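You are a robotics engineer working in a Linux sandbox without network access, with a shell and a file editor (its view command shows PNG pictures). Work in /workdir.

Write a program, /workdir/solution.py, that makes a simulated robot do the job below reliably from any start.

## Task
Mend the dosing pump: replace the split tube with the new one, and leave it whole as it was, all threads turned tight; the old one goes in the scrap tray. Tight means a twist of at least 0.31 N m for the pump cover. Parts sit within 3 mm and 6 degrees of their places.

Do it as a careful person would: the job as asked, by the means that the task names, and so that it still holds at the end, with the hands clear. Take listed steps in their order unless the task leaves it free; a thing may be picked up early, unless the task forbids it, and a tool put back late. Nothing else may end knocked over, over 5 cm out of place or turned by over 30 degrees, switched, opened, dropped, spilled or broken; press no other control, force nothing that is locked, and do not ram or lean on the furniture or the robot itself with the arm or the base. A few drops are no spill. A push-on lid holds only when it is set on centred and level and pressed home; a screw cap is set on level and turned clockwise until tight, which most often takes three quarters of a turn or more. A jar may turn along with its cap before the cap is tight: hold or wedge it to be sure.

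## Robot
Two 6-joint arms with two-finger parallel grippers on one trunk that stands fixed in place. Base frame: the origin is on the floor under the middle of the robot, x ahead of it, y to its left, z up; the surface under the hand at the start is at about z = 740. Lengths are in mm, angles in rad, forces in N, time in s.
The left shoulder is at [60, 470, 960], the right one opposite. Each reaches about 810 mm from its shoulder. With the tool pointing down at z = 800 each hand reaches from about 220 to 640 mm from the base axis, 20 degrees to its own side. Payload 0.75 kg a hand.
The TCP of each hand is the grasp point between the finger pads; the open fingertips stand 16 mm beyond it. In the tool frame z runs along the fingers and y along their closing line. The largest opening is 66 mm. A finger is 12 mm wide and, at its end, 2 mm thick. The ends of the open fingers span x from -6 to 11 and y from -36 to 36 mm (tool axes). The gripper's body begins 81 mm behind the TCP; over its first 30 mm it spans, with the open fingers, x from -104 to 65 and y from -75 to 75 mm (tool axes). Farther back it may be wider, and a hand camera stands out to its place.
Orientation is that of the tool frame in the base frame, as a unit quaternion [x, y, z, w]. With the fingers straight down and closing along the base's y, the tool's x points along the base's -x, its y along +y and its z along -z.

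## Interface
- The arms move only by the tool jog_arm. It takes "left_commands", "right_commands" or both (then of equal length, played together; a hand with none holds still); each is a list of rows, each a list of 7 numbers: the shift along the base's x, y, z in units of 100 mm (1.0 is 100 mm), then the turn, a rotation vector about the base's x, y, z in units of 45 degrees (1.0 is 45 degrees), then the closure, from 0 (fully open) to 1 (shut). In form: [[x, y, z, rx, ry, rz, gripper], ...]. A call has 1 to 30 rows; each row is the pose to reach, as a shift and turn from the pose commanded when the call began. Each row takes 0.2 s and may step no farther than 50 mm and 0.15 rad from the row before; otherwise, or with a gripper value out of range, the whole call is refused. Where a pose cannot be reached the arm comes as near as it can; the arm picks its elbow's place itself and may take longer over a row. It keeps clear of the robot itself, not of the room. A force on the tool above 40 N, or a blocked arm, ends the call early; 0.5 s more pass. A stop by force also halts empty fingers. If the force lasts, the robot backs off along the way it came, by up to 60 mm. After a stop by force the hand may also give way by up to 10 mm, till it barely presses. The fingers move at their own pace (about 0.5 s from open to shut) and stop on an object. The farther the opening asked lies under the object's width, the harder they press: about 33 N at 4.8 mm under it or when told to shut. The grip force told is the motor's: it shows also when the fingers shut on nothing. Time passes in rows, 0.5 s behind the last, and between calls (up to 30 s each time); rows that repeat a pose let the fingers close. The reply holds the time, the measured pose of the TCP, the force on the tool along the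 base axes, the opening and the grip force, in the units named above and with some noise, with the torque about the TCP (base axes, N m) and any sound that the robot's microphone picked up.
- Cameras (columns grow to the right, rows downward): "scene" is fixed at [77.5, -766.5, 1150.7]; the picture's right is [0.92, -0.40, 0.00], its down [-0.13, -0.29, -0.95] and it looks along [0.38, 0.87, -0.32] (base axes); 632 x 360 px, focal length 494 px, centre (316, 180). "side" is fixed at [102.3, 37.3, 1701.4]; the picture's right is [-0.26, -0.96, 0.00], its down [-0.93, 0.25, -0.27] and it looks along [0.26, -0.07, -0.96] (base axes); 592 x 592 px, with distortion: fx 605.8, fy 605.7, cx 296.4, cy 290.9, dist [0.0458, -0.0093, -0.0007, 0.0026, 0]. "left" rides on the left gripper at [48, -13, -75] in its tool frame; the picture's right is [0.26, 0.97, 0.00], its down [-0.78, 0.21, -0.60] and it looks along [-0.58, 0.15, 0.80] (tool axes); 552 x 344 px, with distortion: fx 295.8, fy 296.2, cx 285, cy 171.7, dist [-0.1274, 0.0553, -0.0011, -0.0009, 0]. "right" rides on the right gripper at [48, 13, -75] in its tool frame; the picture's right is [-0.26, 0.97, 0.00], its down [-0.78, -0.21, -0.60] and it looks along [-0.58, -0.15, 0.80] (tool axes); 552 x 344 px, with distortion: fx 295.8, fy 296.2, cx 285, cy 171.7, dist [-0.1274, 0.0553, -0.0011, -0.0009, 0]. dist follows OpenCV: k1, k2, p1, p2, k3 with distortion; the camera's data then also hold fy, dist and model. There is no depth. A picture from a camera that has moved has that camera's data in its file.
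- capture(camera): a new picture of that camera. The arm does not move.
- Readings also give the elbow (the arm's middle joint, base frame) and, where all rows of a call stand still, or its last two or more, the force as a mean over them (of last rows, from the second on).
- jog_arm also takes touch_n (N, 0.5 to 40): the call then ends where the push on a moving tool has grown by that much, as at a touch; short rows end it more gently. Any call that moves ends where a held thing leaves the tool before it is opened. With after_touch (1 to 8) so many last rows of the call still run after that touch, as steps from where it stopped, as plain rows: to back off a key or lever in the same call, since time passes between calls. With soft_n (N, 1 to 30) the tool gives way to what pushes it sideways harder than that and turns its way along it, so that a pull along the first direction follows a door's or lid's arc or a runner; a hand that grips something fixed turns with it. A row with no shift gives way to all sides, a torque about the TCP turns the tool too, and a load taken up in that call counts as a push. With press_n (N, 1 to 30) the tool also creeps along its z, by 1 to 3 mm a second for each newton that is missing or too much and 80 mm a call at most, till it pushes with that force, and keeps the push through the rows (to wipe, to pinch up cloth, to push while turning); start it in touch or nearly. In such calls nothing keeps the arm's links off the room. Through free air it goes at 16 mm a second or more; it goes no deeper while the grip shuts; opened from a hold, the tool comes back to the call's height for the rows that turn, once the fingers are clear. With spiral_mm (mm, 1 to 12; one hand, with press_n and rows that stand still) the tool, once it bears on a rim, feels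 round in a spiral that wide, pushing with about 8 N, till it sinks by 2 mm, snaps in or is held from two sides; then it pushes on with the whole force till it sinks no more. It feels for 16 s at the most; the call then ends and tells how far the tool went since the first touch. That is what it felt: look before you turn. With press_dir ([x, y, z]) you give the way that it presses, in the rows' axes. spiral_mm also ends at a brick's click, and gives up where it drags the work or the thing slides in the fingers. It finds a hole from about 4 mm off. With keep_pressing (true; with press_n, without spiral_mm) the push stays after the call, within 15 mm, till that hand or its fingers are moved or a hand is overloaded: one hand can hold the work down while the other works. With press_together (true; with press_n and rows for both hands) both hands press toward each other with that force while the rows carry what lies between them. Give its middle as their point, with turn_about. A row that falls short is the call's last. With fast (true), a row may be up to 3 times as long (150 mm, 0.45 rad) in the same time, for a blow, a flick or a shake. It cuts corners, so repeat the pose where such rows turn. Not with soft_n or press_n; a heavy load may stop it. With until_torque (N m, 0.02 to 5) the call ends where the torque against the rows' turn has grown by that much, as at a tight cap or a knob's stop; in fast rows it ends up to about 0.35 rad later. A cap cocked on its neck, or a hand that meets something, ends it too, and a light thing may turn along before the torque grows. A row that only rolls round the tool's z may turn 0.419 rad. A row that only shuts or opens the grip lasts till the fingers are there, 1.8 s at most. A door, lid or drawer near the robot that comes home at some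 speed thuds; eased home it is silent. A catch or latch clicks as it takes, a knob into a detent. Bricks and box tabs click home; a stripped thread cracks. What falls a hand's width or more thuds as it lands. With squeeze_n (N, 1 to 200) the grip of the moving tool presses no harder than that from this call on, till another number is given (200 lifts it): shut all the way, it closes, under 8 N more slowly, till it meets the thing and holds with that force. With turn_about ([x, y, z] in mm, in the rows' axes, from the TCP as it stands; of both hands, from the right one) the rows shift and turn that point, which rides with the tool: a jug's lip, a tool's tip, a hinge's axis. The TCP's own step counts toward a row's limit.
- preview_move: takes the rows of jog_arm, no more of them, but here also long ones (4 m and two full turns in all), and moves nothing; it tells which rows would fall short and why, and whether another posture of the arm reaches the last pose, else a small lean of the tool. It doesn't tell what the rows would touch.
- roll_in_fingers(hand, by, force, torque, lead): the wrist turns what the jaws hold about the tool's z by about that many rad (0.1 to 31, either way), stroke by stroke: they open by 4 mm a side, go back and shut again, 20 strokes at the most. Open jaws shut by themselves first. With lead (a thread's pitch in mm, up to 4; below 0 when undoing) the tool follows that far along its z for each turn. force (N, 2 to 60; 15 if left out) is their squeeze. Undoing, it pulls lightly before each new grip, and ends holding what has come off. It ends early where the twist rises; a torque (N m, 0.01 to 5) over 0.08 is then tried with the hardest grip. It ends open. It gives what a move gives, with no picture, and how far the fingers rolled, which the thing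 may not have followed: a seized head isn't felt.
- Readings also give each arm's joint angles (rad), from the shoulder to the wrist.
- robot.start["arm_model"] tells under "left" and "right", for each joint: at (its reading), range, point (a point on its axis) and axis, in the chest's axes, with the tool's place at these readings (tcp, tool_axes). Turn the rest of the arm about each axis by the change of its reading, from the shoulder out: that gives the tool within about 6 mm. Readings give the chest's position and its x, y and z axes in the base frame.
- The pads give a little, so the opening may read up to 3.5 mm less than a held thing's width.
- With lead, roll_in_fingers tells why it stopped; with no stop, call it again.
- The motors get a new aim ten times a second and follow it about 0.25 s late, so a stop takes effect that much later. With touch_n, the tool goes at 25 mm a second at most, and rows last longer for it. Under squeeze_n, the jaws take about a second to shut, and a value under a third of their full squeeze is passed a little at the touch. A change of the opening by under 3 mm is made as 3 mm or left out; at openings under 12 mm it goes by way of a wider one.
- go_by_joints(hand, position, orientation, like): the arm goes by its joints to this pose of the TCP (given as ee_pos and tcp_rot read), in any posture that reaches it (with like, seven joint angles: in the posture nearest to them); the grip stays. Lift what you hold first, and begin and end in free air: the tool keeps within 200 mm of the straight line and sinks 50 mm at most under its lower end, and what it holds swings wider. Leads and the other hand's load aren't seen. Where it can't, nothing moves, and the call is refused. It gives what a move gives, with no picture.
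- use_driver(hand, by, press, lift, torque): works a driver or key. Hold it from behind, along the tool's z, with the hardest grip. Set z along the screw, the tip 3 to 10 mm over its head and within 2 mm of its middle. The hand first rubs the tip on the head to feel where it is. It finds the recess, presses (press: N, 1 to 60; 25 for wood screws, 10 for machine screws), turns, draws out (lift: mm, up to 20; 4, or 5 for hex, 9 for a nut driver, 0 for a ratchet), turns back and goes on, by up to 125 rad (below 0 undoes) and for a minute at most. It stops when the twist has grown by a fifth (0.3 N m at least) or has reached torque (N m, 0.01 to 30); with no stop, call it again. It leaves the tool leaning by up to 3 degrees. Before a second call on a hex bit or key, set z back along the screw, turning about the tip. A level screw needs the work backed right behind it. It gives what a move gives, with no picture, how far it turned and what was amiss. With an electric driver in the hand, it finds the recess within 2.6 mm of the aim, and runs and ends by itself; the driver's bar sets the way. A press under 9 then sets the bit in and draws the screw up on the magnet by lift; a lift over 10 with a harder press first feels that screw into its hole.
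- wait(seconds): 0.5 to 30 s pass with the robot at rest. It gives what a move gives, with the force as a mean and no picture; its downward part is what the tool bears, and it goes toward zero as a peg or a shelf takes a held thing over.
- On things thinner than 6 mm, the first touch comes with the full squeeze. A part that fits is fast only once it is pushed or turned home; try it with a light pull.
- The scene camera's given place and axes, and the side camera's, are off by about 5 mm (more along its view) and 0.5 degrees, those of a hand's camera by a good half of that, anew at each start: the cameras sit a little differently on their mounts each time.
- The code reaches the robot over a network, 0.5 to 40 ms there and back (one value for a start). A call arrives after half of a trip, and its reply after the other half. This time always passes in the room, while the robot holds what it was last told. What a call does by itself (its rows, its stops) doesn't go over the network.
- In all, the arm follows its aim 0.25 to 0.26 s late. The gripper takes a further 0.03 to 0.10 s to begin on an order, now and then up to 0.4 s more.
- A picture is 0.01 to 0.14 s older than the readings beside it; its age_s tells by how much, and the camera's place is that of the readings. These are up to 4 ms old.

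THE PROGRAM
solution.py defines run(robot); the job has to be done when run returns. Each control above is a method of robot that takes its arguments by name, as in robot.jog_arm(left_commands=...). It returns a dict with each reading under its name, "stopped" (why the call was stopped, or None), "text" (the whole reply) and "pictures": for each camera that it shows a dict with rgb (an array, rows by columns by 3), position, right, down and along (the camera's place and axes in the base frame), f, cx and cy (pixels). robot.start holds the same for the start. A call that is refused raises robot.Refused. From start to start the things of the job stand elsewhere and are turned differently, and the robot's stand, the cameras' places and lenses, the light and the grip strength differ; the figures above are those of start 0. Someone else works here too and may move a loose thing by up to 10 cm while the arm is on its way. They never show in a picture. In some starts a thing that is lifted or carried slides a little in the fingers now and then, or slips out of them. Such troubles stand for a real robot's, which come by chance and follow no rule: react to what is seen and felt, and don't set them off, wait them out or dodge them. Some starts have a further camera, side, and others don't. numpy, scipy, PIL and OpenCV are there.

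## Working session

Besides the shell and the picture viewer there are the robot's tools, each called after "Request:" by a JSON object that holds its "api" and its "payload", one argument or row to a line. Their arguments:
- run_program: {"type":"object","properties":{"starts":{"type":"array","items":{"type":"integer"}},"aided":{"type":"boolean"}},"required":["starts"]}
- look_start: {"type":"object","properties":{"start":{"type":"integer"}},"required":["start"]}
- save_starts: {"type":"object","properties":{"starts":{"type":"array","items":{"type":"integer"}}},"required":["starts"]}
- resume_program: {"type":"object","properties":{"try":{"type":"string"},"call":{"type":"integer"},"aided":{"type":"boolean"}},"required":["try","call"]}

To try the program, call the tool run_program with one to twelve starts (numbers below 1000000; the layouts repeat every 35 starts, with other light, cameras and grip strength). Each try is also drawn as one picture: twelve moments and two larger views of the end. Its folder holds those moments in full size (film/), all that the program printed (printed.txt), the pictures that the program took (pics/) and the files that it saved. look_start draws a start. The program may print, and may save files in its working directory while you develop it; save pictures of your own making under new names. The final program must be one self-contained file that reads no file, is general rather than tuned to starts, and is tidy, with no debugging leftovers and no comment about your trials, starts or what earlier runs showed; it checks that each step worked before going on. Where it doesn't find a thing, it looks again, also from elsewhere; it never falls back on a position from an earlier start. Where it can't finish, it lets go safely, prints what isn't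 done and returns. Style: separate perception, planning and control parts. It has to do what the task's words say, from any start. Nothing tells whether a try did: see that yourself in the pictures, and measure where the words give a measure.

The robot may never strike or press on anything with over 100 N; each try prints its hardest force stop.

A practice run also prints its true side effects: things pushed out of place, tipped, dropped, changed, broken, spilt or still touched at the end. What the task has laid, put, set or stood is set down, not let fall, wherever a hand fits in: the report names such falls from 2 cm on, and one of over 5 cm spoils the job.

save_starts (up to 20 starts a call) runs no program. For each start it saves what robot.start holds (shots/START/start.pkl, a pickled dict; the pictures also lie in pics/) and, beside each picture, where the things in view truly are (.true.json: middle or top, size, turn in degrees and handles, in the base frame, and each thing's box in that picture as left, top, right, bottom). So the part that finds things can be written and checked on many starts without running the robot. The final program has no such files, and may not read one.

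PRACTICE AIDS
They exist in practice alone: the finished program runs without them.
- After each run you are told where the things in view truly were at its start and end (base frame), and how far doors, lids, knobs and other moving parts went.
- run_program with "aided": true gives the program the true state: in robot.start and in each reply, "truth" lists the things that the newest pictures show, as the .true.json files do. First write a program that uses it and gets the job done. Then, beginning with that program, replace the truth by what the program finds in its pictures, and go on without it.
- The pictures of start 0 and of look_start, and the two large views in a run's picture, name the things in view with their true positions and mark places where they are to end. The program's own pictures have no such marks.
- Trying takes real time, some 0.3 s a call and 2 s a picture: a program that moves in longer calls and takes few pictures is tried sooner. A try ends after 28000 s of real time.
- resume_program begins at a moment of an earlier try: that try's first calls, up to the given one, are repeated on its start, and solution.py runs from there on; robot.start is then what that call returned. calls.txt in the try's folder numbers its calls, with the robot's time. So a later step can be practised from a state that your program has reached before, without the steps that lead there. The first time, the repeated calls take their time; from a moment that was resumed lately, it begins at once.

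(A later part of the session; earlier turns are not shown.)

View /workdir/v/a.png

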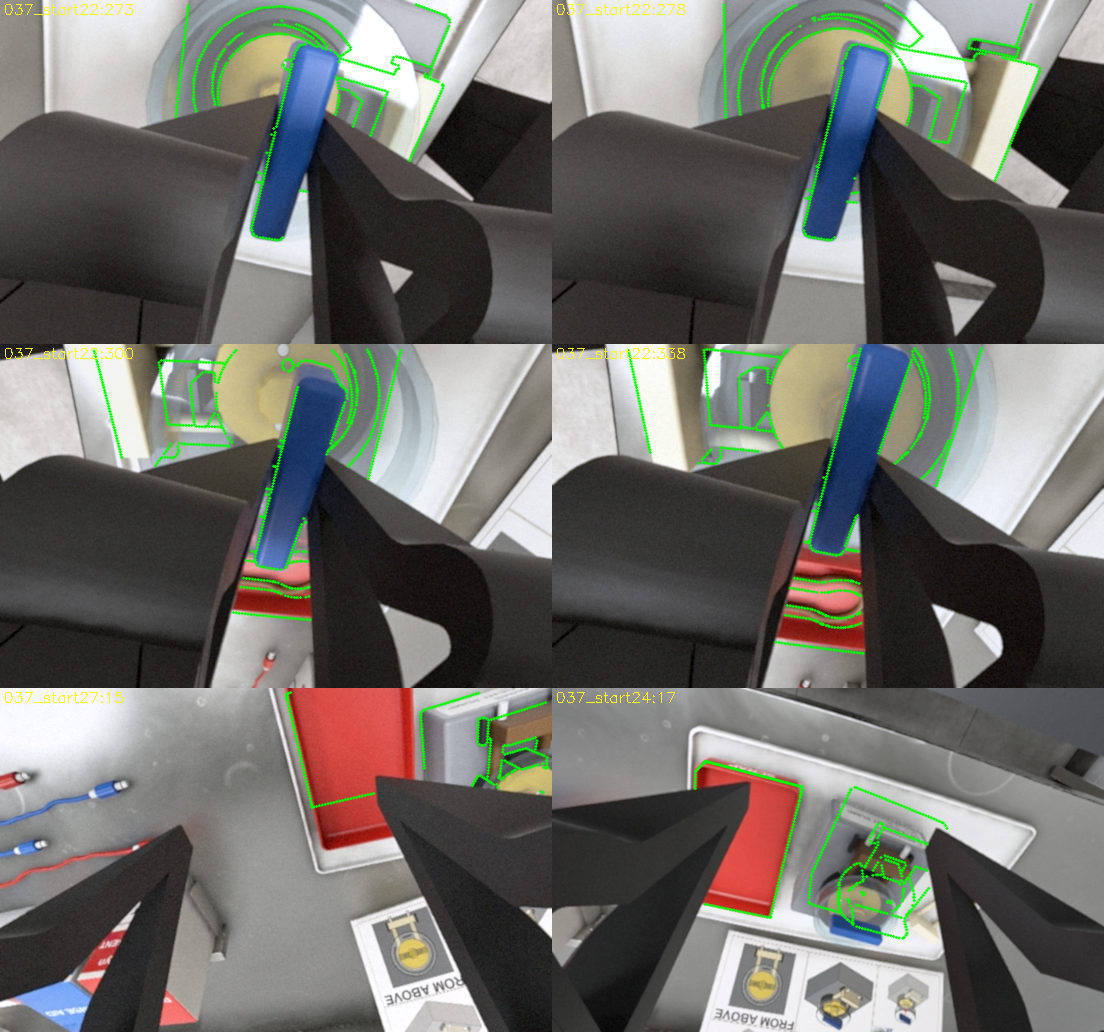

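```bash
cd /workdir && wc -l src/*.py && cat build.sh && cat src/0_geometry.py src/1_models.py
```

```text
  188 src/0_geometry.py
  104 src/1_models.py
  401 src/2_perception.py
  215 src/3_planning.py
  224 src/4_control.py
  482 src/5_job.py
 1614 total
#!/bin/bash
# ./build.sh final | dev | truth
cd /workdir; cat src/[0-9]_*.py > prog.py
case $1 in
 final) cp prog.py solution.py;;
 dev) ( cat prog.py; echo "TRUTH_FIND=False"; cat dev.py $2 ) > solution.py;;
 truth) ( cat prog.py; echo "TRUTH_FIND=True"; cat dev.py $2 ) > solution.py;;
esac
python3 -m py_compile solution.py && python3 -c "import solution"
"""Mend the dosing pump: replace its split tube with the new one.

The cover is unscrewed and set aside with the rotor, the split tube goes into
the scrap tray, and new tube, rotor and cover go back into the pump.

The parts are found in the hand cameras' pictures by their colours and outlines.
The arms are soft, so every close move is corrected by a new picture.

Lengths are in mm and angles in rad; a pose is a 4 x 4 matrix in the base frame.
"""
from collections import namedtuple
from itertools import product

import cv2
import numpy as np
from scipy.ndimage import binary_propagation, maximum_filter
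from scipy.spatial import ConvexHull
from scipy.spatial.transform import Rotation


class Setback(Exception):
    """A step did not work out."""


# =============================================================================
# Geometry
# =============================================================================

TOOL_DOWN = np.diag([-1.0, 1.0, -1.0])


def pose(position=(0, 0, 0), rotation=None):
    m = np.eye(4)
    m[:3, 3] = position
    if rotation is not None:
        m[:3, :3] = rotation
    return m


def turn(vector):
    return Rotation.from_rotvec(vector).as_matrix()


def rotvec(m):
    return Rotation.from_matrix(m[:3, :3]).as_rotvec()


def upright(position, yaw=0.0):
    return pose(position, turn((0, 0, yaw)))


def lifted(height, yaw=0.0):
    return upright((0, 0, height), yaw)


def moved(m, shift):
    return pose(m[:3, 3] + shift, m[:3, :3])


def pivoted(m, vector, centre):
    """The pose m turned by a rotation vector about a point."""
    rotation = turn(vector)
    return pose(centre - rotation @ centre, rotation) @ m


def inverse(m):
    return pose(-m[:3, :3].T @ m[:3, 3], m[:3, :3].T)


def rigid(m):
    """The pose without the rounding errors that build up in long products."""
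    return pose(m[:3, 3], turn(rotvec(m)))


def apply(m, points):
    return np.asarray(points) @ m[:3, :3].T + m[:3, 3]


def length(v):
    return np.linalg.norm(v, axis=-1)


def unit(v):
    return np.asarray(v, float) / length(v)[..., None]


def wrap(angle):
    return (angle + np.pi) % (2 * np.pi) - np.pi


def lean_and_yaw(m):
    """Splits a rotation into a turn about the vertical and a lean that follows it."""
    axis = np.cross((0, 0, 1), m[:3, 2])
    lean = axis / max(length(axis), 1e-9) * np.arctan2(length(axis), m[2, 2])
    level = turn(-lean) @ m[:3, :3]
    return lean, np.arctan2(level[1, 0], level[0, 0])


def tilt_of(m):
    return length(lean_and_yaw(m)[0])


def yaw_of(m):
    return lean_and_yaw(m)[1]


def facing(m, like):
    """The pose m or its half turn, whichever points more like another pose."""
    return m if m[:3, 0] @ like[:3, 0] > 0 else m @ lifted(0, np.pi)


def aim(position, yaw=0.0, lean=(0, 0, 0)):
    """A pose of the tool with the fingers pointing down."""
    return pose(position, turn(lean) @ turn((0, 0, yaw)) @ TOOL_DOWN)


def box(x, y, z, rounding=0.0):
    signs = np.array(list(product((-1, 1), repeat=3)))
    bevel = unit(list(product((0, 1), repeat=3))[1:]) - 1
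    corners = np.array(list(product(x, y, z)), float)
    return np.unique((corners[:, None] + rounding * signs[:, None] * bevel).reshape(-1, 3), axis=0)


def prism(radius, z, sides, centre=(0, 0)):
    angles = (np.arange(sides) + 0.5) * 2 * np.pi / sides
    return np.array([(centre[0] + radius * np.cos(a), centre[1] + radius * np.sin(a), h)
                     for h in z for a in angles])


def hose(path, radius):
    """The straight pieces of a round hose along a level path."""
    steps = unit(np.diff(path, axis=0))
    side = unit(np.cross(np.vstack([steps[:1], steps[:-1] + steps[1:], steps[-1:]]), (0, 0, 1)))
    angles = np.linspace(0, 2 * np.pi, 12, endpoint=False)[:, None]
    rings = [point + radius * (np.cos(angles) * s + np.sin(angles) * (0, 0, 1))
             for point, s in zip(path, side)]
    return [np.vstack(pair) for pair in zip(rings, rings[1:])]


def curved_wall(radii, z, degrees, pieces):
    angles = np.radians(np.linspace(*degrees, pieces + 1))
    return [np.array([(r * np.cos(a), r * np.sin(a), h) for a in pair for r in radii for h in z])
            for pair in zip(angles, angles[1:])]


class Shape:
    """A body made of convex solids, each given as (material, corner points).

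    A glossy face mirrors its surroundings when the cosine of the view on it is below gloss; it then counts as unseen.
    """

    def __init__(self, solids, gloss=0.0):
        self.gloss = gloss
        self.materials = np.array([material for material, _ in solids])
        self.points = np.vstack([points for _, points in solids])
        self.centres = np.array([points.mean(0) for _, points in solids])
        self.radii = [length(points - points.mean(0)).max() for _, points in solids]
        self.faces, edges = [], []
        for index, (_, points) in enumerate(solids):
            hull = ConvexHull(points)
            self.faces.append(np.unique(hull.equations.round(5), axis=0))
            normal = hull.equations[:, :3]
            for face, corner in product(range(len(normal)), range(3)):
                other = hull.neighbors[face, corner]
                if other > face and normal[face] @ normal[other] < 0.99999:
                    ends = points[np.delete(hull.simplices[face], corner)]
                    edges.append((ends, normal[[face, other]], index))
        self.edge_ends, self.edge_normals, self.edge_solid = map(np.array, zip(*edges))

    def cast(self, origin, rays):
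        """How far along each ray the body is met, and in which material."""
        depth, material = np.full(len(rays), np.inf), np.zeros(len(rays), int)
        squares = (rays * rays).sum(1)
        for faces, centre, radius, stuff in zip(self.faces, self.centres - origin, self.radii, self.materials):
            near = np.flatnonzero((rays @ centre) ** 2 >= (centre @ centre - radius ** 2) * squares)
            if len(near):
                slope = rays[near] @ faces[:, :3].T
                reach = -(faces[:, :3] @ origin + faces[:, 3]) / np.where(np.abs(slope) < 1e-12, 1e-12, slope)
                entry = np.arange(len(near)), np.where(slope < 0, reach, -np.inf).argmax(1)
                enter = reach[entry].clip(0)
                hit = (enter < np.where(slope >= 0, reach, np.inf).min(1)) & (enter < depth[near])
                hit &= slope[entry] ** 2 >= self.gloss ** 2 * squares[near]
                depth[near[hit]], material[near[hit]] = enter[hit], stuff
        return depth, material

    def clearance(self, points):
        """About how near the nearest of the points comes to the body."""
        return min((points @ faces[:, :3].T + faces[:, 3]).max(1).min() for faces in self.faces)


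# =============================================================================
# The parts and the hand
# =============================================================================
# The pump's frame lies on top of its body, in the middle of the ring; the tube's
# block points along -y. A part that sits in its place has this same frame.

TABLE_Z, TRAY_Z, PUMP_Z = 740.0, 745.0, 807.0
PITCH, THREAD_TURN = 4.0, 2 * np.pi
THREAD_START = 4.0      # height of the cover when it lies loose on its thread
FULL_OPENING = 66.0

WHITE, GREY, BLACK, FINGER, BROWN, CREAM, YELLOW, BLUE, STEEL, RED = range(10)
COLOURS = np.array([(0.92, 0.92, 0.92), (0.56, 0.575, 0.61), (0.21, 0.215, 0.225), (0.11, 0.11, 0.11),
                    (0.5, 0.37, 0.26), (0.91, 0.885, 0.77), (0.82, 0.7, 0.27), (0.18, 0.33, 0.63),
                    (0.65, 0.68, 0.7), (0.83, 0.23, 0.2)])


class Part:
    """A thing of the job.

    foot: height of its underside in its own frame.
    twofold: whether it looks the same after a half turn.
    radius: how much room it takes on the table.
    blur: how far its edges may seem to lie off its outline (px).
    handle, grips: where the fingers take it, and the hand's yaws there (degrees; at 0 they close along y).
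    width, opening: its thickness there, and how far the fingers open for it.
    """

    def __init__(self, name, solids, foot=0.0, twofold=False, radius=0.0, gloss=0.0, blur=0.6,
                 handle=(0, 0, 0), grips=(0, 180), width=0.0, opening=FULL_OPENING):
        self.name, self.shape, self.foot, self.twofold = name, Shape(solids, gloss), foot, twofold
        self.radius, self.blur = radius, blur
        self.handle, self.grips, self.width, self.opening = np.array(handle, float), np.radians(grips), width, opening
        self.middle = (self.shape.points.min(0) + self.shape.points.max(0)) / 2

    def clamped(self, held):
        """Its pose in the tool's frame once the pads have centred it and lie flat on it."""
        face = max((held[:3, :3] @ turn((0, 0, yaw))[:, 1] for yaw in self.grips), key=lambda normal: normal[1])
        handle = apply(held, self.handle)
        return moved(pivoted(held, np.cross(face, (0, 1, 0)), handle), (0, -handle[1], 0))


def pump_solids():
    ring = curved_wall((37, 43.1), (0, 25.7), (-40.5, 220.5), 20)
    divider = box((-9.7, 9.7), (-42, -36.4), (0, 25.7))
    guides = [box(x, (-82, -60.5), (0, 8)) for x in ((31.5, 35.8), (-35.8, -31.5))]
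    return ([(GREY, box((-65, 65), (-87.5, 57.5), (-60, 0), 4.3)),
             (STEEL, box((-3.4, 3.4), (-3.4, 3.4), (18.5, 19)))]
            + [(BLACK, solid) for solid in ring + [divider] + guides])


def tube_solids(material):
    loop = [(29.7 * np.cos(a), 29.7 * np.sin(a)) for a in np.radians(np.linspace(-38.1, 218.1, 19))]
    path = np.array([(x, y, 5.4) for x, y in [(21, -64.5), (21, -26)] + loop + [(-21, -26), (-21, -64.5)]])
    block = box((-30, 30), (-79, -64.5), (0, 32.2), 2)
    return [(material, solid) for solid in [block] + hose(path, 5)]


def rotor_solids():
    pins = [(STEEL, prism(2.5, (18, 18.3), 12, (x, 0))) for x in (-18, 18)]
    return [(YELLOW, prism(31.8, (14.5, 18), 40)), (YELLOW, prism(10.7, (18, 36), 10))] + pins


def scrap_tray_solids():
    sides = [box(x, (-105, 105), (0, 30)) for x in ((-57.5, -54.5), (54.5, 57.5))]
    ends = [box((-57.5, 57.5), y, (0, 30)) for y in ((-105, -102), (102, 105))]
    return [(RED, solid) for solid in [box((-57.5, 57.5), (-105, 105), (0, 4))] + sides + ends]


PUMP = Part("pump", pump_solids(), foot=TRAY_Z - PUMP_Z)
SCRAP_TRAY = Part("scrap tray", scrap_tray_solids(), twofold=True)
# The detergent pack stands tall beside the work and is known by its red top.
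PACK = Part("pack", [(RED, box((-46, 46), (-59.5, 59.5), (-1, 0))), (WHITE, box((-54, 54), (-67, 67), (-165, -8)))],
            foot=-160, twofold=True, radius=110)
OLD_TUBE = Part("split tube", tube_solids(BROWN), handle=(0, -71.75, 26), width=14, opening=34)
NEW_TUBE = Part("new tube", tube_solids(CREAM), handle=(0, -71.75, 26), width=14, opening=34)
# The rotor's knob has ten flats; the fingers take two of them.
ROTOR = Part("rotor", rotor_solids(), twofold=True, radius=32,
             handle=(0, 0, 37), grips=(-18, 18, 162, 198), width=20, opening=38)
# The cover is clear, so only its blue wing is modelled.
COVER = Part("cover", [(BLUE, box((-30, 30), (-5.6, 5.6), (43.5, 66), 2.4))], foot=19, twofold=True, radius=48,
             gloss=0.14, blur=2.5, handle=(0, 0, 63), width=11, opening=40)

# One finger in the tool's frame, measured from its pad.
BLADE = np.array([(-0.85, 0.06, 16.1), (9.1, 0.06, 16.1), (-0.85, 1.92, 16.1), (9.1, 1.92, 16.1),
                  (-21.05, 5.63, -40), (20.25, 13.6, -40), (-21.05, 25, -40), (20.25, 26.45, -40)])
KNUCKLE = np.array([(x, y, z) for y in (9, 25) for x, z in
                    ((14, -30), (21, -37), (28, -45), (30, -52), (27, -60), (20, -72), (-10, -72), (-10, -36))]
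                   + [(-25, 6, -42), (-25, 8, -72), (8, 5.5, -40)])
BLADES = {side: Shape([(FINGER, BLADE * (1, side, 1))]) for side in (1, -1)}
KNUCKLES = {side: Shape([(FINGER, KNUCKLE * (1, side, 1))]) for side in (1, -1)}
GRIPPER_BODY = np.array(list(product(np.linspace(-104, 65, 12), np.linspace(-75, 75, 11), (-81, -111))))


def placed_fingers(shapes, tool, opening):
    return [(shape, tool @ pose((0, side * opening / 2, 0))) for side, shape in shapes.items()]


def hand_points(opening):
    """Points on the fingers and on the gripper's body, in the tool's frame."""
    finger = np.vstack([np.linspace(BLADE[:4], BLADE[4:], 6).reshape(-1, 3), KNUCKLE]) + (0, opening / 2, 0)
    return np.vstack([finger, finger * (1, -1, 1), GRIPPER_BODY])
```

```bash
cd /workdir && cat src/2_perception.py
```

```text
# =============================================================================
# Perception
# =============================================================================

def tints(shades):
    return shades[..., 1:] / (shades[..., :1] + 0.15)


# A shade is: brightness, yellow against blue, red against green.
OPPONENT = np.array([(1 / 3, 1 / 3, 1 / 3), (0.5, 0.5, -1), (1, -1, 0)])
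SHADES = COLOURS @ OPPONENT.T
TINTS = tints(SHADES)

# How an outline is fitted: how far edges are sought in each round (px), and
# how far the pose is expected to be off (x, y, z and the turns about them).
Search = namedtuple("Search", "reaches spread")
WIDE = Search((22, 15, 10, 7, 5, 3, 2.5), (30, 30, 30, 0.05, 0.05, 0.15))
ASKEW = Search(WIDE.reaches, (30, 30, 30, 0.2, 0.2, 0.15))
NEAR = Search((10, 7, 5, 3, 2.5), (3, 3, 3, 0.006, 0.006, 0.03))
STEADY = Search(NEAR.reaches, (3, 3, 0.5, 0.003, 0.003, 0.02))
CENTRED = Search(WIDE.reaches, (1, 1, 0.3, 0.003, 0.003, 0.2))
LEVEL = Search(WIDE.reaches, (30, 30, 10, 0.005, 0.005, 0.15))
HUNG = Search((14, 10, 7, 4, 3), (1, 1, 1, 0.03, 0.05, 0.1))
HELD = Search((26, 18, 12, 8, 5, 3, 2.5), (8, 0.7, 8, 0.01, 0.12, 0.02))
HELD_FAST = Search(HELD.reaches, (8, 0.7, 8, 0.005, 0.005, 0.02))

# The grid on which the table is searched.
CELL = 3.0
TABLE_GRID = np.stack(np.meshgrid(np.arange(150, 720, CELL), np.arange(-570, 570, CELL)), -1)
YAWS = np.radians(np.arange(0, 360, 9))

Outline = namedtuple("Outline", "points normals inner outer")
Fit = namedtuple("Fit", "pose edges share colour")


class Picture:
    """A picture freed of its colour cast, with its camera and the fingers in it."""

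    def __init__(self, data, camera=None, fingers=()):
        self.camera, self.fingers = camera, list(fingers)
        self.focal = np.array([data["f"], data.get("fy", data["f"])])
        self.centre = np.array([data["cx"], data["cy"]])
        self.distortion = np.array(data.get("dist", np.zeros(5)), float)
        rgb = np.asarray(data["rgb"], np.float32)
        self.size = np.array(rgb.shape[1::-1])
        smooth = cv2.GaussianBlur(rgb, (0, 0), 1.2)[::2, ::2].reshape(-1, 3)
        low, high = smooth.min(1), smooth.max(1)
        greys = smooth[(low > 45) & (high < 248) & (low > 0.68 * high)]
        cast = np.ones(3)
        if len(greys) > 100:
            greys = greys[greys.mean(1) >= np.median(greys.mean(1))]
            cast = np.median(greys / greys.mean(1, keepdims=True), axis=0)
        white = np.percentile(smooth.mean(1), 93) + 1
        self.shades = (np.minimum(rgb / cast, 255 / cast.max()) / white @ OPPONENT.T).astype(np.float32)
        self.uncovered = np.ones(rgb.shape[:2], np.float32)
        for shape, m in self.fingers:
            self.cover(shape, m)

    def cover(self, shape, m):
        """Marks the pixels that a convex body hides."""
        corners = self.pixels(flat(apply(m, shape.points))).clip(-3000, 3000).astype(np.int32)
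        cv2.fillConvexPoly(self.uncovered, cv2.convexHull(corners), 0)

    def pixels(self, xy):
        """Where points of the plane at depth 1 appear."""
        x, y = xy[..., 0], xy[..., 1]
        k1, k2, p1, p2, k3 = self.distortion
        r2 = np.minimum(x * x + y * y, 2.5)
        radial = 1 + r2 * (k1 + r2 * (k2 + r2 * k3))
        bent = np.stack([x * radial + 2 * p1 * x * y + p2 * (r2 + 2 * x * x),
                         y * radial + 2 * p2 * x * y + p1 * (r2 + 2 * y * y)], -1)
        return bent * self.focal + self.centre

    def contains(self, xy):
        pixels = self.pixels(xy)
        return ((pixels > 4) & (pixels < self.size - 5)).all(-1)

    def sample(self, image, xy):
        pixels = self.pixels(xy).astype(np.float32)
        return cv2.remap(image, pixels[..., 0], pixels[..., 1], cv2.INTER_LINEAR,
                         borderMode=cv2.BORDER_REPLICATE)

    def read(self, image, points):
        """An image's values at a grid of points in the base frame; 0 where they are hidden."""
        xy = flat(apply(inverse(self.camera), points))
        return self.sample(np.float32(image * self.uncovered), xy) * self.contains(xy)

    def shows(self, part, m):
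        """Whether most of a part would be in view."""
        low, high = part.shape.points.min(0), part.shape.points.max(0)
        lattice = np.array(list(product(*np.linspace(low, high, 5).T)))
        return self.read(1, apply(m, lattice)[None]).mean() > 0.7


def likeness(shades, material):
    """How much shades look like a material, from 0 to 1. A strong colour is known mainly by its hue."""
    strength, seen = length(TINTS[material]), tints(shades)
    seen = seen / np.maximum(length(seen) / np.maximum(strength, 0.7), 1)[..., None]
    light = (shades[..., 0] - SHADES[material, 0]) / (0.1 + 0.2 * SHADES[material, 0]) / (1 + 2 * strength ** 2)
    tint = length(seen - TINTS[material]) / (0.035 + 0.25 * strength)
    return np.exp(-0.5 * (light ** 2 + tint ** 2))


def flat(points):
    """Points in the camera's frame, projected on the plane at depth 1."""
    return points[..., :2] / np.maximum(points[..., 2:], 1e-3)


def render(bodies, xy):
    """Depth and material seen along rays; bodies are (shape, pose in the camera's frame)."""
    rays = np.c_[xy, np.ones(len(xy))]
    depth, material = np.full(len(rays), np.inf), np.full(len(rays), WHITE)
    for shape, m in bodies:
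        back = inverse(m)
        reach, stuff = shape.cast(back[:3, 3], rays @ back[:3, :3].T)
        nearer = reach < depth
        depth[nearer], material[nearer] = reach[nearer], stuff[nearer]
    return depth, material


def silhouette(picture, shape, m):
    """Points every few pixels round each solid of a shape, with outward normals and materials."""
    sight = unit(inverse(m)[:3, 3] - shape.edge_ends.mean(1))
    front = np.einsum("efk,ek->ef", shape.edge_normals, sight) > shape.gloss
    ends = apply(m, shape.edge_ends)
    rim = (front[:, 0] != front[:, 1]) & (ends[..., 2] > 8).all(1)
    a, b, solid = ends[rim, 0], ends[rim, 1], shape.edge_solid[rim]
    along = flat(b) - flat(a)
    size = length(along) * picture.focal[0] + 1e-9
    marks = np.arange(1.5, size.sum(), 3.0)
    edge = np.searchsorted(np.cumsum(size), marks)
    t = 1 - (np.cumsum(size)[edge] - marks) / size[edge]
    a, b, solid = a[edge], b[edge], solid[edge]
    t = t * a[:, 2] / (t * a[:, 2] + (1 - t) * b[:, 2])
    points = a + t[:, None] * (b - a)
    normals = unit(along[edge, ::-1] * (1, -1))
    normals *= np.sign(((flat(points) - flat(apply(m, shape.centres[solid]))) * normals).sum(1))[:, None]
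    shown = picture.contains(flat(points))
    return points[shown], normals[shown], shape.materials[solid[shown]]


def visible_outline(picture, bodies, others):
    """The part of the bodies' outline that is in view and has another material beside it."""
    points, normals, inner = map(np.concatenate, zip(*(silhouette(picture, *body) for body in bodies)))
    beside = np.vstack([flat(points) + normals * step / picture.focal[0] for step in (-3, -0.3, 1, 3)])
    depth, material = (values.reshape(4, -1) for values in render(bodies + others, beside))
    keep = (material[1] == inner) & (depth[1] > points[:, 2] - 6)
    keep &= (material[2] != inner) & (depth[2] > points[:, 2] - 4) & (material[3] == material[2])
    keep &= (inner == FINGER) | ((material[0] != FINGER) & (material[2] != FINGER))
    return Outline(points[keep], normals[keep], inner[keep], material[2, keep])


def find_edges(picture, outline, reach):
    """How far outside each point of an outline the picture has a fitting edge (px), and how clearly."""
    steps = np.arange(-reach - 1.5, reach + 1.6, 0.5)
    across = flat(outline.points)[:, None] + steps[:, None] * outline.normals[:, None] / picture.focal[0]
    along = outline.normals[:, None, ::-1] * (1, -1) / picture.focal[0]
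    profile = sum(picture.sample(picture.shades, across + k * along) for k in (-1, 0, 1)) / 3
    change = (profile[:, :-4] + profile[:, 1:-3] - profile[:, 3:-1] - profile[:, 4:]) / 2
    level = (profile[:, :-4, 0] + profile[:, 4:, 0]) / 2 + 0.15
    tint = TINTS[outline.inner] - TINTS[outline.outer]
    contrast = length(tint)[:, None]
    colour = np.einsum("ijk,ik->ij", change[..., 1:], tint / np.maximum(contrast, 0.18) ** 2)
    light = change[..., 0] * np.sign(SHADES[outline.inner, :1] - SHADES[outline.outer, :1])
    strength = (colour + np.maximum(light, -0.6 * light) * np.where(contrast > 0.1, 0.5, 1)) / level
    own = TINTS[outline.inner][:, None]
    alike = np.exp(-0.5 * (length(tints(profile) - own) / (0.15 + 0.4 * length(own))) ** 2)
    beyond = np.pad(alike[:, 7:], ((0, 0), (0, 3)), mode="edge")
    strength *= alike[:, :-4] * (1 - 0.8 * beyond * (np.minimum(length(own), 1.5 * contrast) > 0.5))
    steps = steps[3:-3]
    before, here, after = strength[:, :-2], strength[:, 1:-1], strength[:, 2:]
    peaks = np.where((here >= before) & (here > after), here, 0)
    best = np.arange(len(peaks)), (peaks * np.exp(-0.5 * (steps / (0.9 * reach)) ** 2)).argmax(1)
    bend = np.minimum(before[best] - 2 * here[best] + after[best], -1e-6)
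    offsets = steps[best[1]] + 0.25 * np.clip((before[best] - after[best]) / bend, -2, 2)
    return offsets, np.clip((peaks[best] - 0.04) / 0.2, 0, 1)


def fit_outline(picture, group, guess, others, search, frame=None, blur=0.6):
    """Moves a group of (shape, offset) from a guessed pose till its outline lies on the picture's edges.

    All poses are in the camera's frame; the search's spread counts along and about the given frame.
    blur is how far a true edge may lie off the outline (px).
    """
    frame = guess if frame is None else frame
    prior = np.diag(1 / np.square(search.spread))
    shift, m = np.zeros(6), guess
    for reach in search.reaches:
        outline = visible_outline(picture, [(shape, m @ offset) for shape, offset in group], others)
        if len(outline.points) < 15:
            return Fit(m, 0, 0.0, 0.0)
        offsets, clarity = find_edges(picture, outline, reach)
        slope = np.c_[outline.normals, -(outline.normals * flat(outline.points)).sum(1)]
        slope *= picture.focal[0] / outline.points[:, 2:]
        lever = np.cross(outline.points - apply(frame, shift[:3]), slope)
        jacobian = np.c_[slope @ frame[:3, :3], lever @ frame[:3, :3]]
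        step = np.zeros(6)
        for scale in np.geomspace(reach, max(blur, reach / 5), 8):
            weights = clarity / (1 + ((offsets - jacobian @ step) / scale) ** 2) ** 2 * (1.25 / reach) ** 2
            step = np.linalg.solve(jacobian.T * weights @ jacobian + prior,
                                   jacobian.T * weights @ offsets - prior @ shift)
        shift += step
        m = frame @ pose(shift[:3], turn(shift[3:])) @ inverse(frame) @ guess
    matched = (np.abs(offsets - jacobian @ step) < blur + 0.6) & (clarity > 0.2)
    inside = flat(outline.points) + (jacobian @ step - 2.5)[:, None] * outline.normals / picture.focal[0]
    colour = likeness(picture.sample(picture.shades, inside[None])[0], outline.inner)
    return Fit(m, len(matched), matched.mean(), colour.mean())


def table_grid(height):
    return np.dstack([TABLE_GRID, np.full(TABLE_GRID.shape[:2], height)])


def top_view(group):
    """A group's surface from above, as layers of (material, height, mask that sets it against its surround)."""
    steps = np.arange(-40, 41) * CELL
    above = pose((0, 0, 1e4), np.diag([1.0, -1.0, -1.0]))
    rays = np.stack(np.meshgrid(steps, -steps), -1).reshape(-1, 2) / 1e4
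    depth, material = (values.reshape(81, 81) for values in render([(s, above @ m) for s, m in group], rays))
    layers = []
    for stuff, storey in product(set(material.flat) - {WHITE}, range(6)):
        cells = (material == stuff) & (np.round((1e4 - depth) / 14) == storey)
        beside = (cv2.dilate(np.uint8(cells), np.ones((7, 7))) > 0) & (material != stuff)
        if cells.sum() > 25:
            layers.append((stuff, 1e4 - np.median(depth[cells]), cells / cells.sum() - beside / max(beside.sum(), 1)))
    return layers


def match_colours(picture, group, height):
    """The few upright poses at a height where the picture has most nearly the colours of a group."""
    shades = cv2.GaussianBlur(picture.shades, (0, 0), 1.0)
    scores = np.zeros(YAWS.shape + TABLE_GRID.shape[:2], np.float32)
    for material, above, mask in top_view(group):
        plan = picture.read(likeness(shades, material), table_grid(height + above))
        for score, yaw in zip(scores, YAWS):
            turned = cv2.warpAffine(mask, cv2.getRotationMatrix2D((40, 40), -np.degrees(yaw), 1), mask.shape)
            score += cv2.filter2D(plan, -1, turned, borderType=cv2.BORDER_CONSTANT)
    peaks = np.argwhere((scores == maximum_filter(scores, (5, 15, 15), mode="wrap")) & (scores > 0.6 * scores.max()))
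    peaks = sorted(peaks, key=lambda peak: -scores[tuple(peak)])[:6]
    return [upright((*TABLE_GRID[row, column], height), YAWS[yaw]) for yaw, row, column in peaks]


def bare_table(picture):
    """The cells of the table's grid in which the picture shows neither edges nor colour."""
    shades = cv2.GaussianBlur(picture.shades, (0, 0), 1.2)
    slope = np.hypot(*np.gradient(np.log(shades[..., 0] + 0.15)))
    coloured = length(tints(shades)) > 0.15
    busy = binary_propagation(coloured | (slope > 0.07), mask=coloured | (slope > 0.028))
    return picture.read(cv2.erode(np.uint8(~busy), np.ones((3, 3))), table_grid(TABLE_Z + 3)) > 0.9


def calibrate_mount(data, nominal, opening):
    """The hand camera's pose in the tool's frame, from how it sees the fingers."""
    picture, tool = Picture(data), inverse(nominal)
    blades = placed_fingers(BLADES, np.eye(4), opening)
    for reaches in ((30, 24, 18, 12), (8, 5, 3, 3)):
        search = Search(reaches, (4, 4, 4, 0.006, 0.006, 0.006))
        fit = fit_outline(picture, blades, tool, placed_fingers(KNUCKLES, tool, opening), search)
        tool = fit.pose
    return inverse(tool) if fit.share > 0.4 else nominal


def turned_to_pins(picture, rotor, others):
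    """The rotor's pose turned about its axis so that its two pins lie on the pale spots of the disc."""
    angles = np.radians(np.arange(-90, 270, 3))
    circle = apply(rotor, np.c_[18 * np.cos(angles), 18 * np.sin(angles), np.full(len(angles), 18.3)])
    shown = picture.contains(flat(circle))
    shown &= render([(ROTOR.shape, rotor)] + others, flat(circle))[0] > circle[:, 2] - 2
    shades = picture.sample(picture.shades, flat(circle)[None])[0]
    yellow = np.where(shown, tints(shades)[:, 0], 0)
    pale = np.where(shown, np.minimum(np.roll(yellow, 5), np.roll(yellow, -5)) - yellow, 0).clip(0)
    score = (pale + np.roll(pale, 1) + np.roll(pale, -1)).reshape(2, -1).sum(0)
    return rotor @ lifted(0, angles[score.argmax()]) if score.max() > 0.25 else rotor


class Scene:
    """Where the parts were last seen. The mounted ones sit in the pump and move with it."""

    def __init__(self):
        self.poses = {}
        self.mounted = [OLD_TUBE, ROTOR, COVER]

    def group(self, part):
        """The parts that move with a part, with their poses in its frame."""
        members = [part] + (self.mounted if part is PUMP else [])
        return {member: inverse(self.poses[part]) @ self.poses[member] if part in self.poses else np.eye(4)
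                for member in members}

    def put(self, part, m):
        self.poses.update({member: rigid(m @ offset) for member, offset in self.group(part).items()})

    def unmount(self, *parts):
        self.mounted = [part for part in self.mounted if part not in parts]

    def in_pump(self, part):
        return inverse(self.poses[PUMP]) @ self.poses[part]

    def is_on_pump(self, part):
        x, y, z = self.in_pump(part)[:3, 3]
        return np.hypot(x, y) < 10 and abs(z) < 25

    def is_inside_pump(self, part, m):
        middle = apply(inverse(self.poses.get(PUMP, np.eye(4))) @ m, [part.middle])
        return part is not PUMP and PUMP.shape.clearance(middle) < -10

    def is_scrapped(self, part):
        points = apply(inverse(self.poses[SCRAP_TRAY]) @ self.poses[part], part.shape.points)
        return (np.abs(points) < SCRAP_TRAY.shape.points.max(0) + (3, 3, 20)).all()

    def top(self, without):
        return max(apply(m, part.shape.points)[:, 2].max() for part, m in self.poses.items() if part is not without)

    def fit(self, picture, part, guess, search, frame=None):
        view, group = inverse(picture.camera), self.group(part)
        others = picture.fingers + [(other.shape, view @ m) for other, m in self.poses.items() if other not in group]
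        if part is PUMP and COVER in group:
            others.append((COVER.shape, view @ guess @ group.pop(COVER)))
        bodies = [(member.shape, offset) for member, offset in group.items()]
        frame = view @ (guess if frame is None else frame)
        fit = fit_outline(picture, bodies, view @ guess, others, search, frame, part.blur)
        if part is ROTOR:
            fit = fit_outline(picture, bodies, turned_to_pins(picture, fit.pose, others), others, NEAR)
        return fit._replace(pose=picture.camera @ fit.pose)

    def accept(self, part, fits, share=0.45):
        """Takes the first fit that shows the part, or a later one that is clearly better.

        Shadows falsify colours, so a better outline makes up for a wrong colour.
        """
        fits = [fit for fit in fits if fit.edges >= 30 and fit.share > share + 0.15 * (fit.colour < 0.12)]

        def merit(fit):
            shown = min(1, 2 * fit.edges / max(other.edges for other in fits))
            return shown * (fit.share + 0.3 * fit.colour) + 0.08 * (fit is fits[0]) - 0.15 * tilt_of(fit.pose)

        if fits:
            m = max(fits, key=merit).pose
            self.put(part, facing(m, self.poses.get(part, m)) if part.twofold else m)
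        return bool(fits)

    def fits_near(self, picture, part, guess):
        if part in (PUMP, SCRAP_TRAY, PACK):
            return [self.fit(picture, part, guess, WIDE)]
        level = pivoted(guess, -lean_and_yaw(guess)[0], apply(guess, part.middle))
        return [self.fit(picture, part, level, LEVEL), self.fit(picture, part, guess, ASKEW)]

    def fits_anywhere(self, picture, part):
        group = [(member.shape, offset) for member, offset in self.group(part).items()]
        heights = [TRAY_Z - part.foot]
        if part in self.poses and self.poses[part][2, 3] > heights[0] + 30:
            heights.append(PUMP_Z + 5)
        guesses = [guess for height in heights for guess in match_colours(picture, group, height)]
        fits = [fit for guess in guesses if picture.shows(part, guess) for fit in self.fits_near(picture, part, guess)]
        return [fit for fit in fits
                if fit.share > 0.52 and fit.colour > 0.12 and not self.is_inside_pump(part, fit.pose)]

    def find(self, picture, part):
        """Seeks a part where it was last seen, and in the whole picture unless it plainly is there."""
        fits = self.fits_near(picture, part, self.poses[part]) if part in self.poses else []
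        if not any(fit.share > 0.72 and fit.edges > 50 and fit.colour > 0.25 for fit in fits):
            fits += self.fits_anywhere(picture, part)
        return self.accept(part, fits)

    def find_cover_on_pump(self, picture, height):
        """Seeks the cover level on its thread at a height, and failing that in any other pose on the pump."""
        guess = self.poses[PUMP] @ lifted(height, yaw_of(self.in_pump(COVER)))
        return (self.accept(COVER, [self.fit(picture, COVER, guess, CENTRED)], share=0.85)
                or self.find(picture, COVER) and self.is_on_pump(COVER))

    def refine(self, picture, part):
        """Measures a part that was just seen from about the same place."""
        fits = [self.fit(picture, part, self.poses[part], STEADY if part is COVER else NEAR)]
        if fits[0].share < 0.6:
            fits += self.fits_near(picture, part, self.poses[part])
        return self.accept(part, fits)

    def refine_pump(self, picture):
        """Measures the pump under a held part, which hides much of it."""
        return self.accept(PUMP, [self.fit(picture, PUMP, self.poses[PUMP], STEADY)], share=0.33)

    def refine_held(self, picture, part, tool):
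        """Measures a part in the fingers. The narrow wing shows only large tilts of the cover."""
        searches = (HELD_FAST, HELD) if part is COVER else (HELD,)
        return self.accept(part, [self.fit(picture, part, self.poses[part], search, tool) for search in searches])

    def hangs_on_rotor(self, picture, tube):
        """Whether the tube is seen under the raised rotor rather than down in the pump."""
        up = self.fit(picture, tube, facing(self.poses[ROTOR], self.poses[PUMP]), HUNG)
        down = self.fit(picture, tube, self.poses[PUMP] @ lifted(2), HUNG)
        return up.share * up.colour > down.share * down.colour

    def room(self, picture):
        """How far each cell of the table's grid lies from all that is seen or known to be there."""
        bare = np.uint8(bare_table(picture))
        for part, m in self.poses.items():
            points = np.vstack([part.shape.points, prism(part.radius, (0,), 16)])
            cells = (apply(m, points)[:, :2] - TABLE_GRID[0, 0]) / CELL
            cv2.fillConvexPoly(bare, cv2.convexHull(np.int32(cells.round())), 0)
        return cv2.distanceTransform(np.pad(bare, 1), cv2.DIST_L2, 5)[1:-1, 1:-1] * CELL
```

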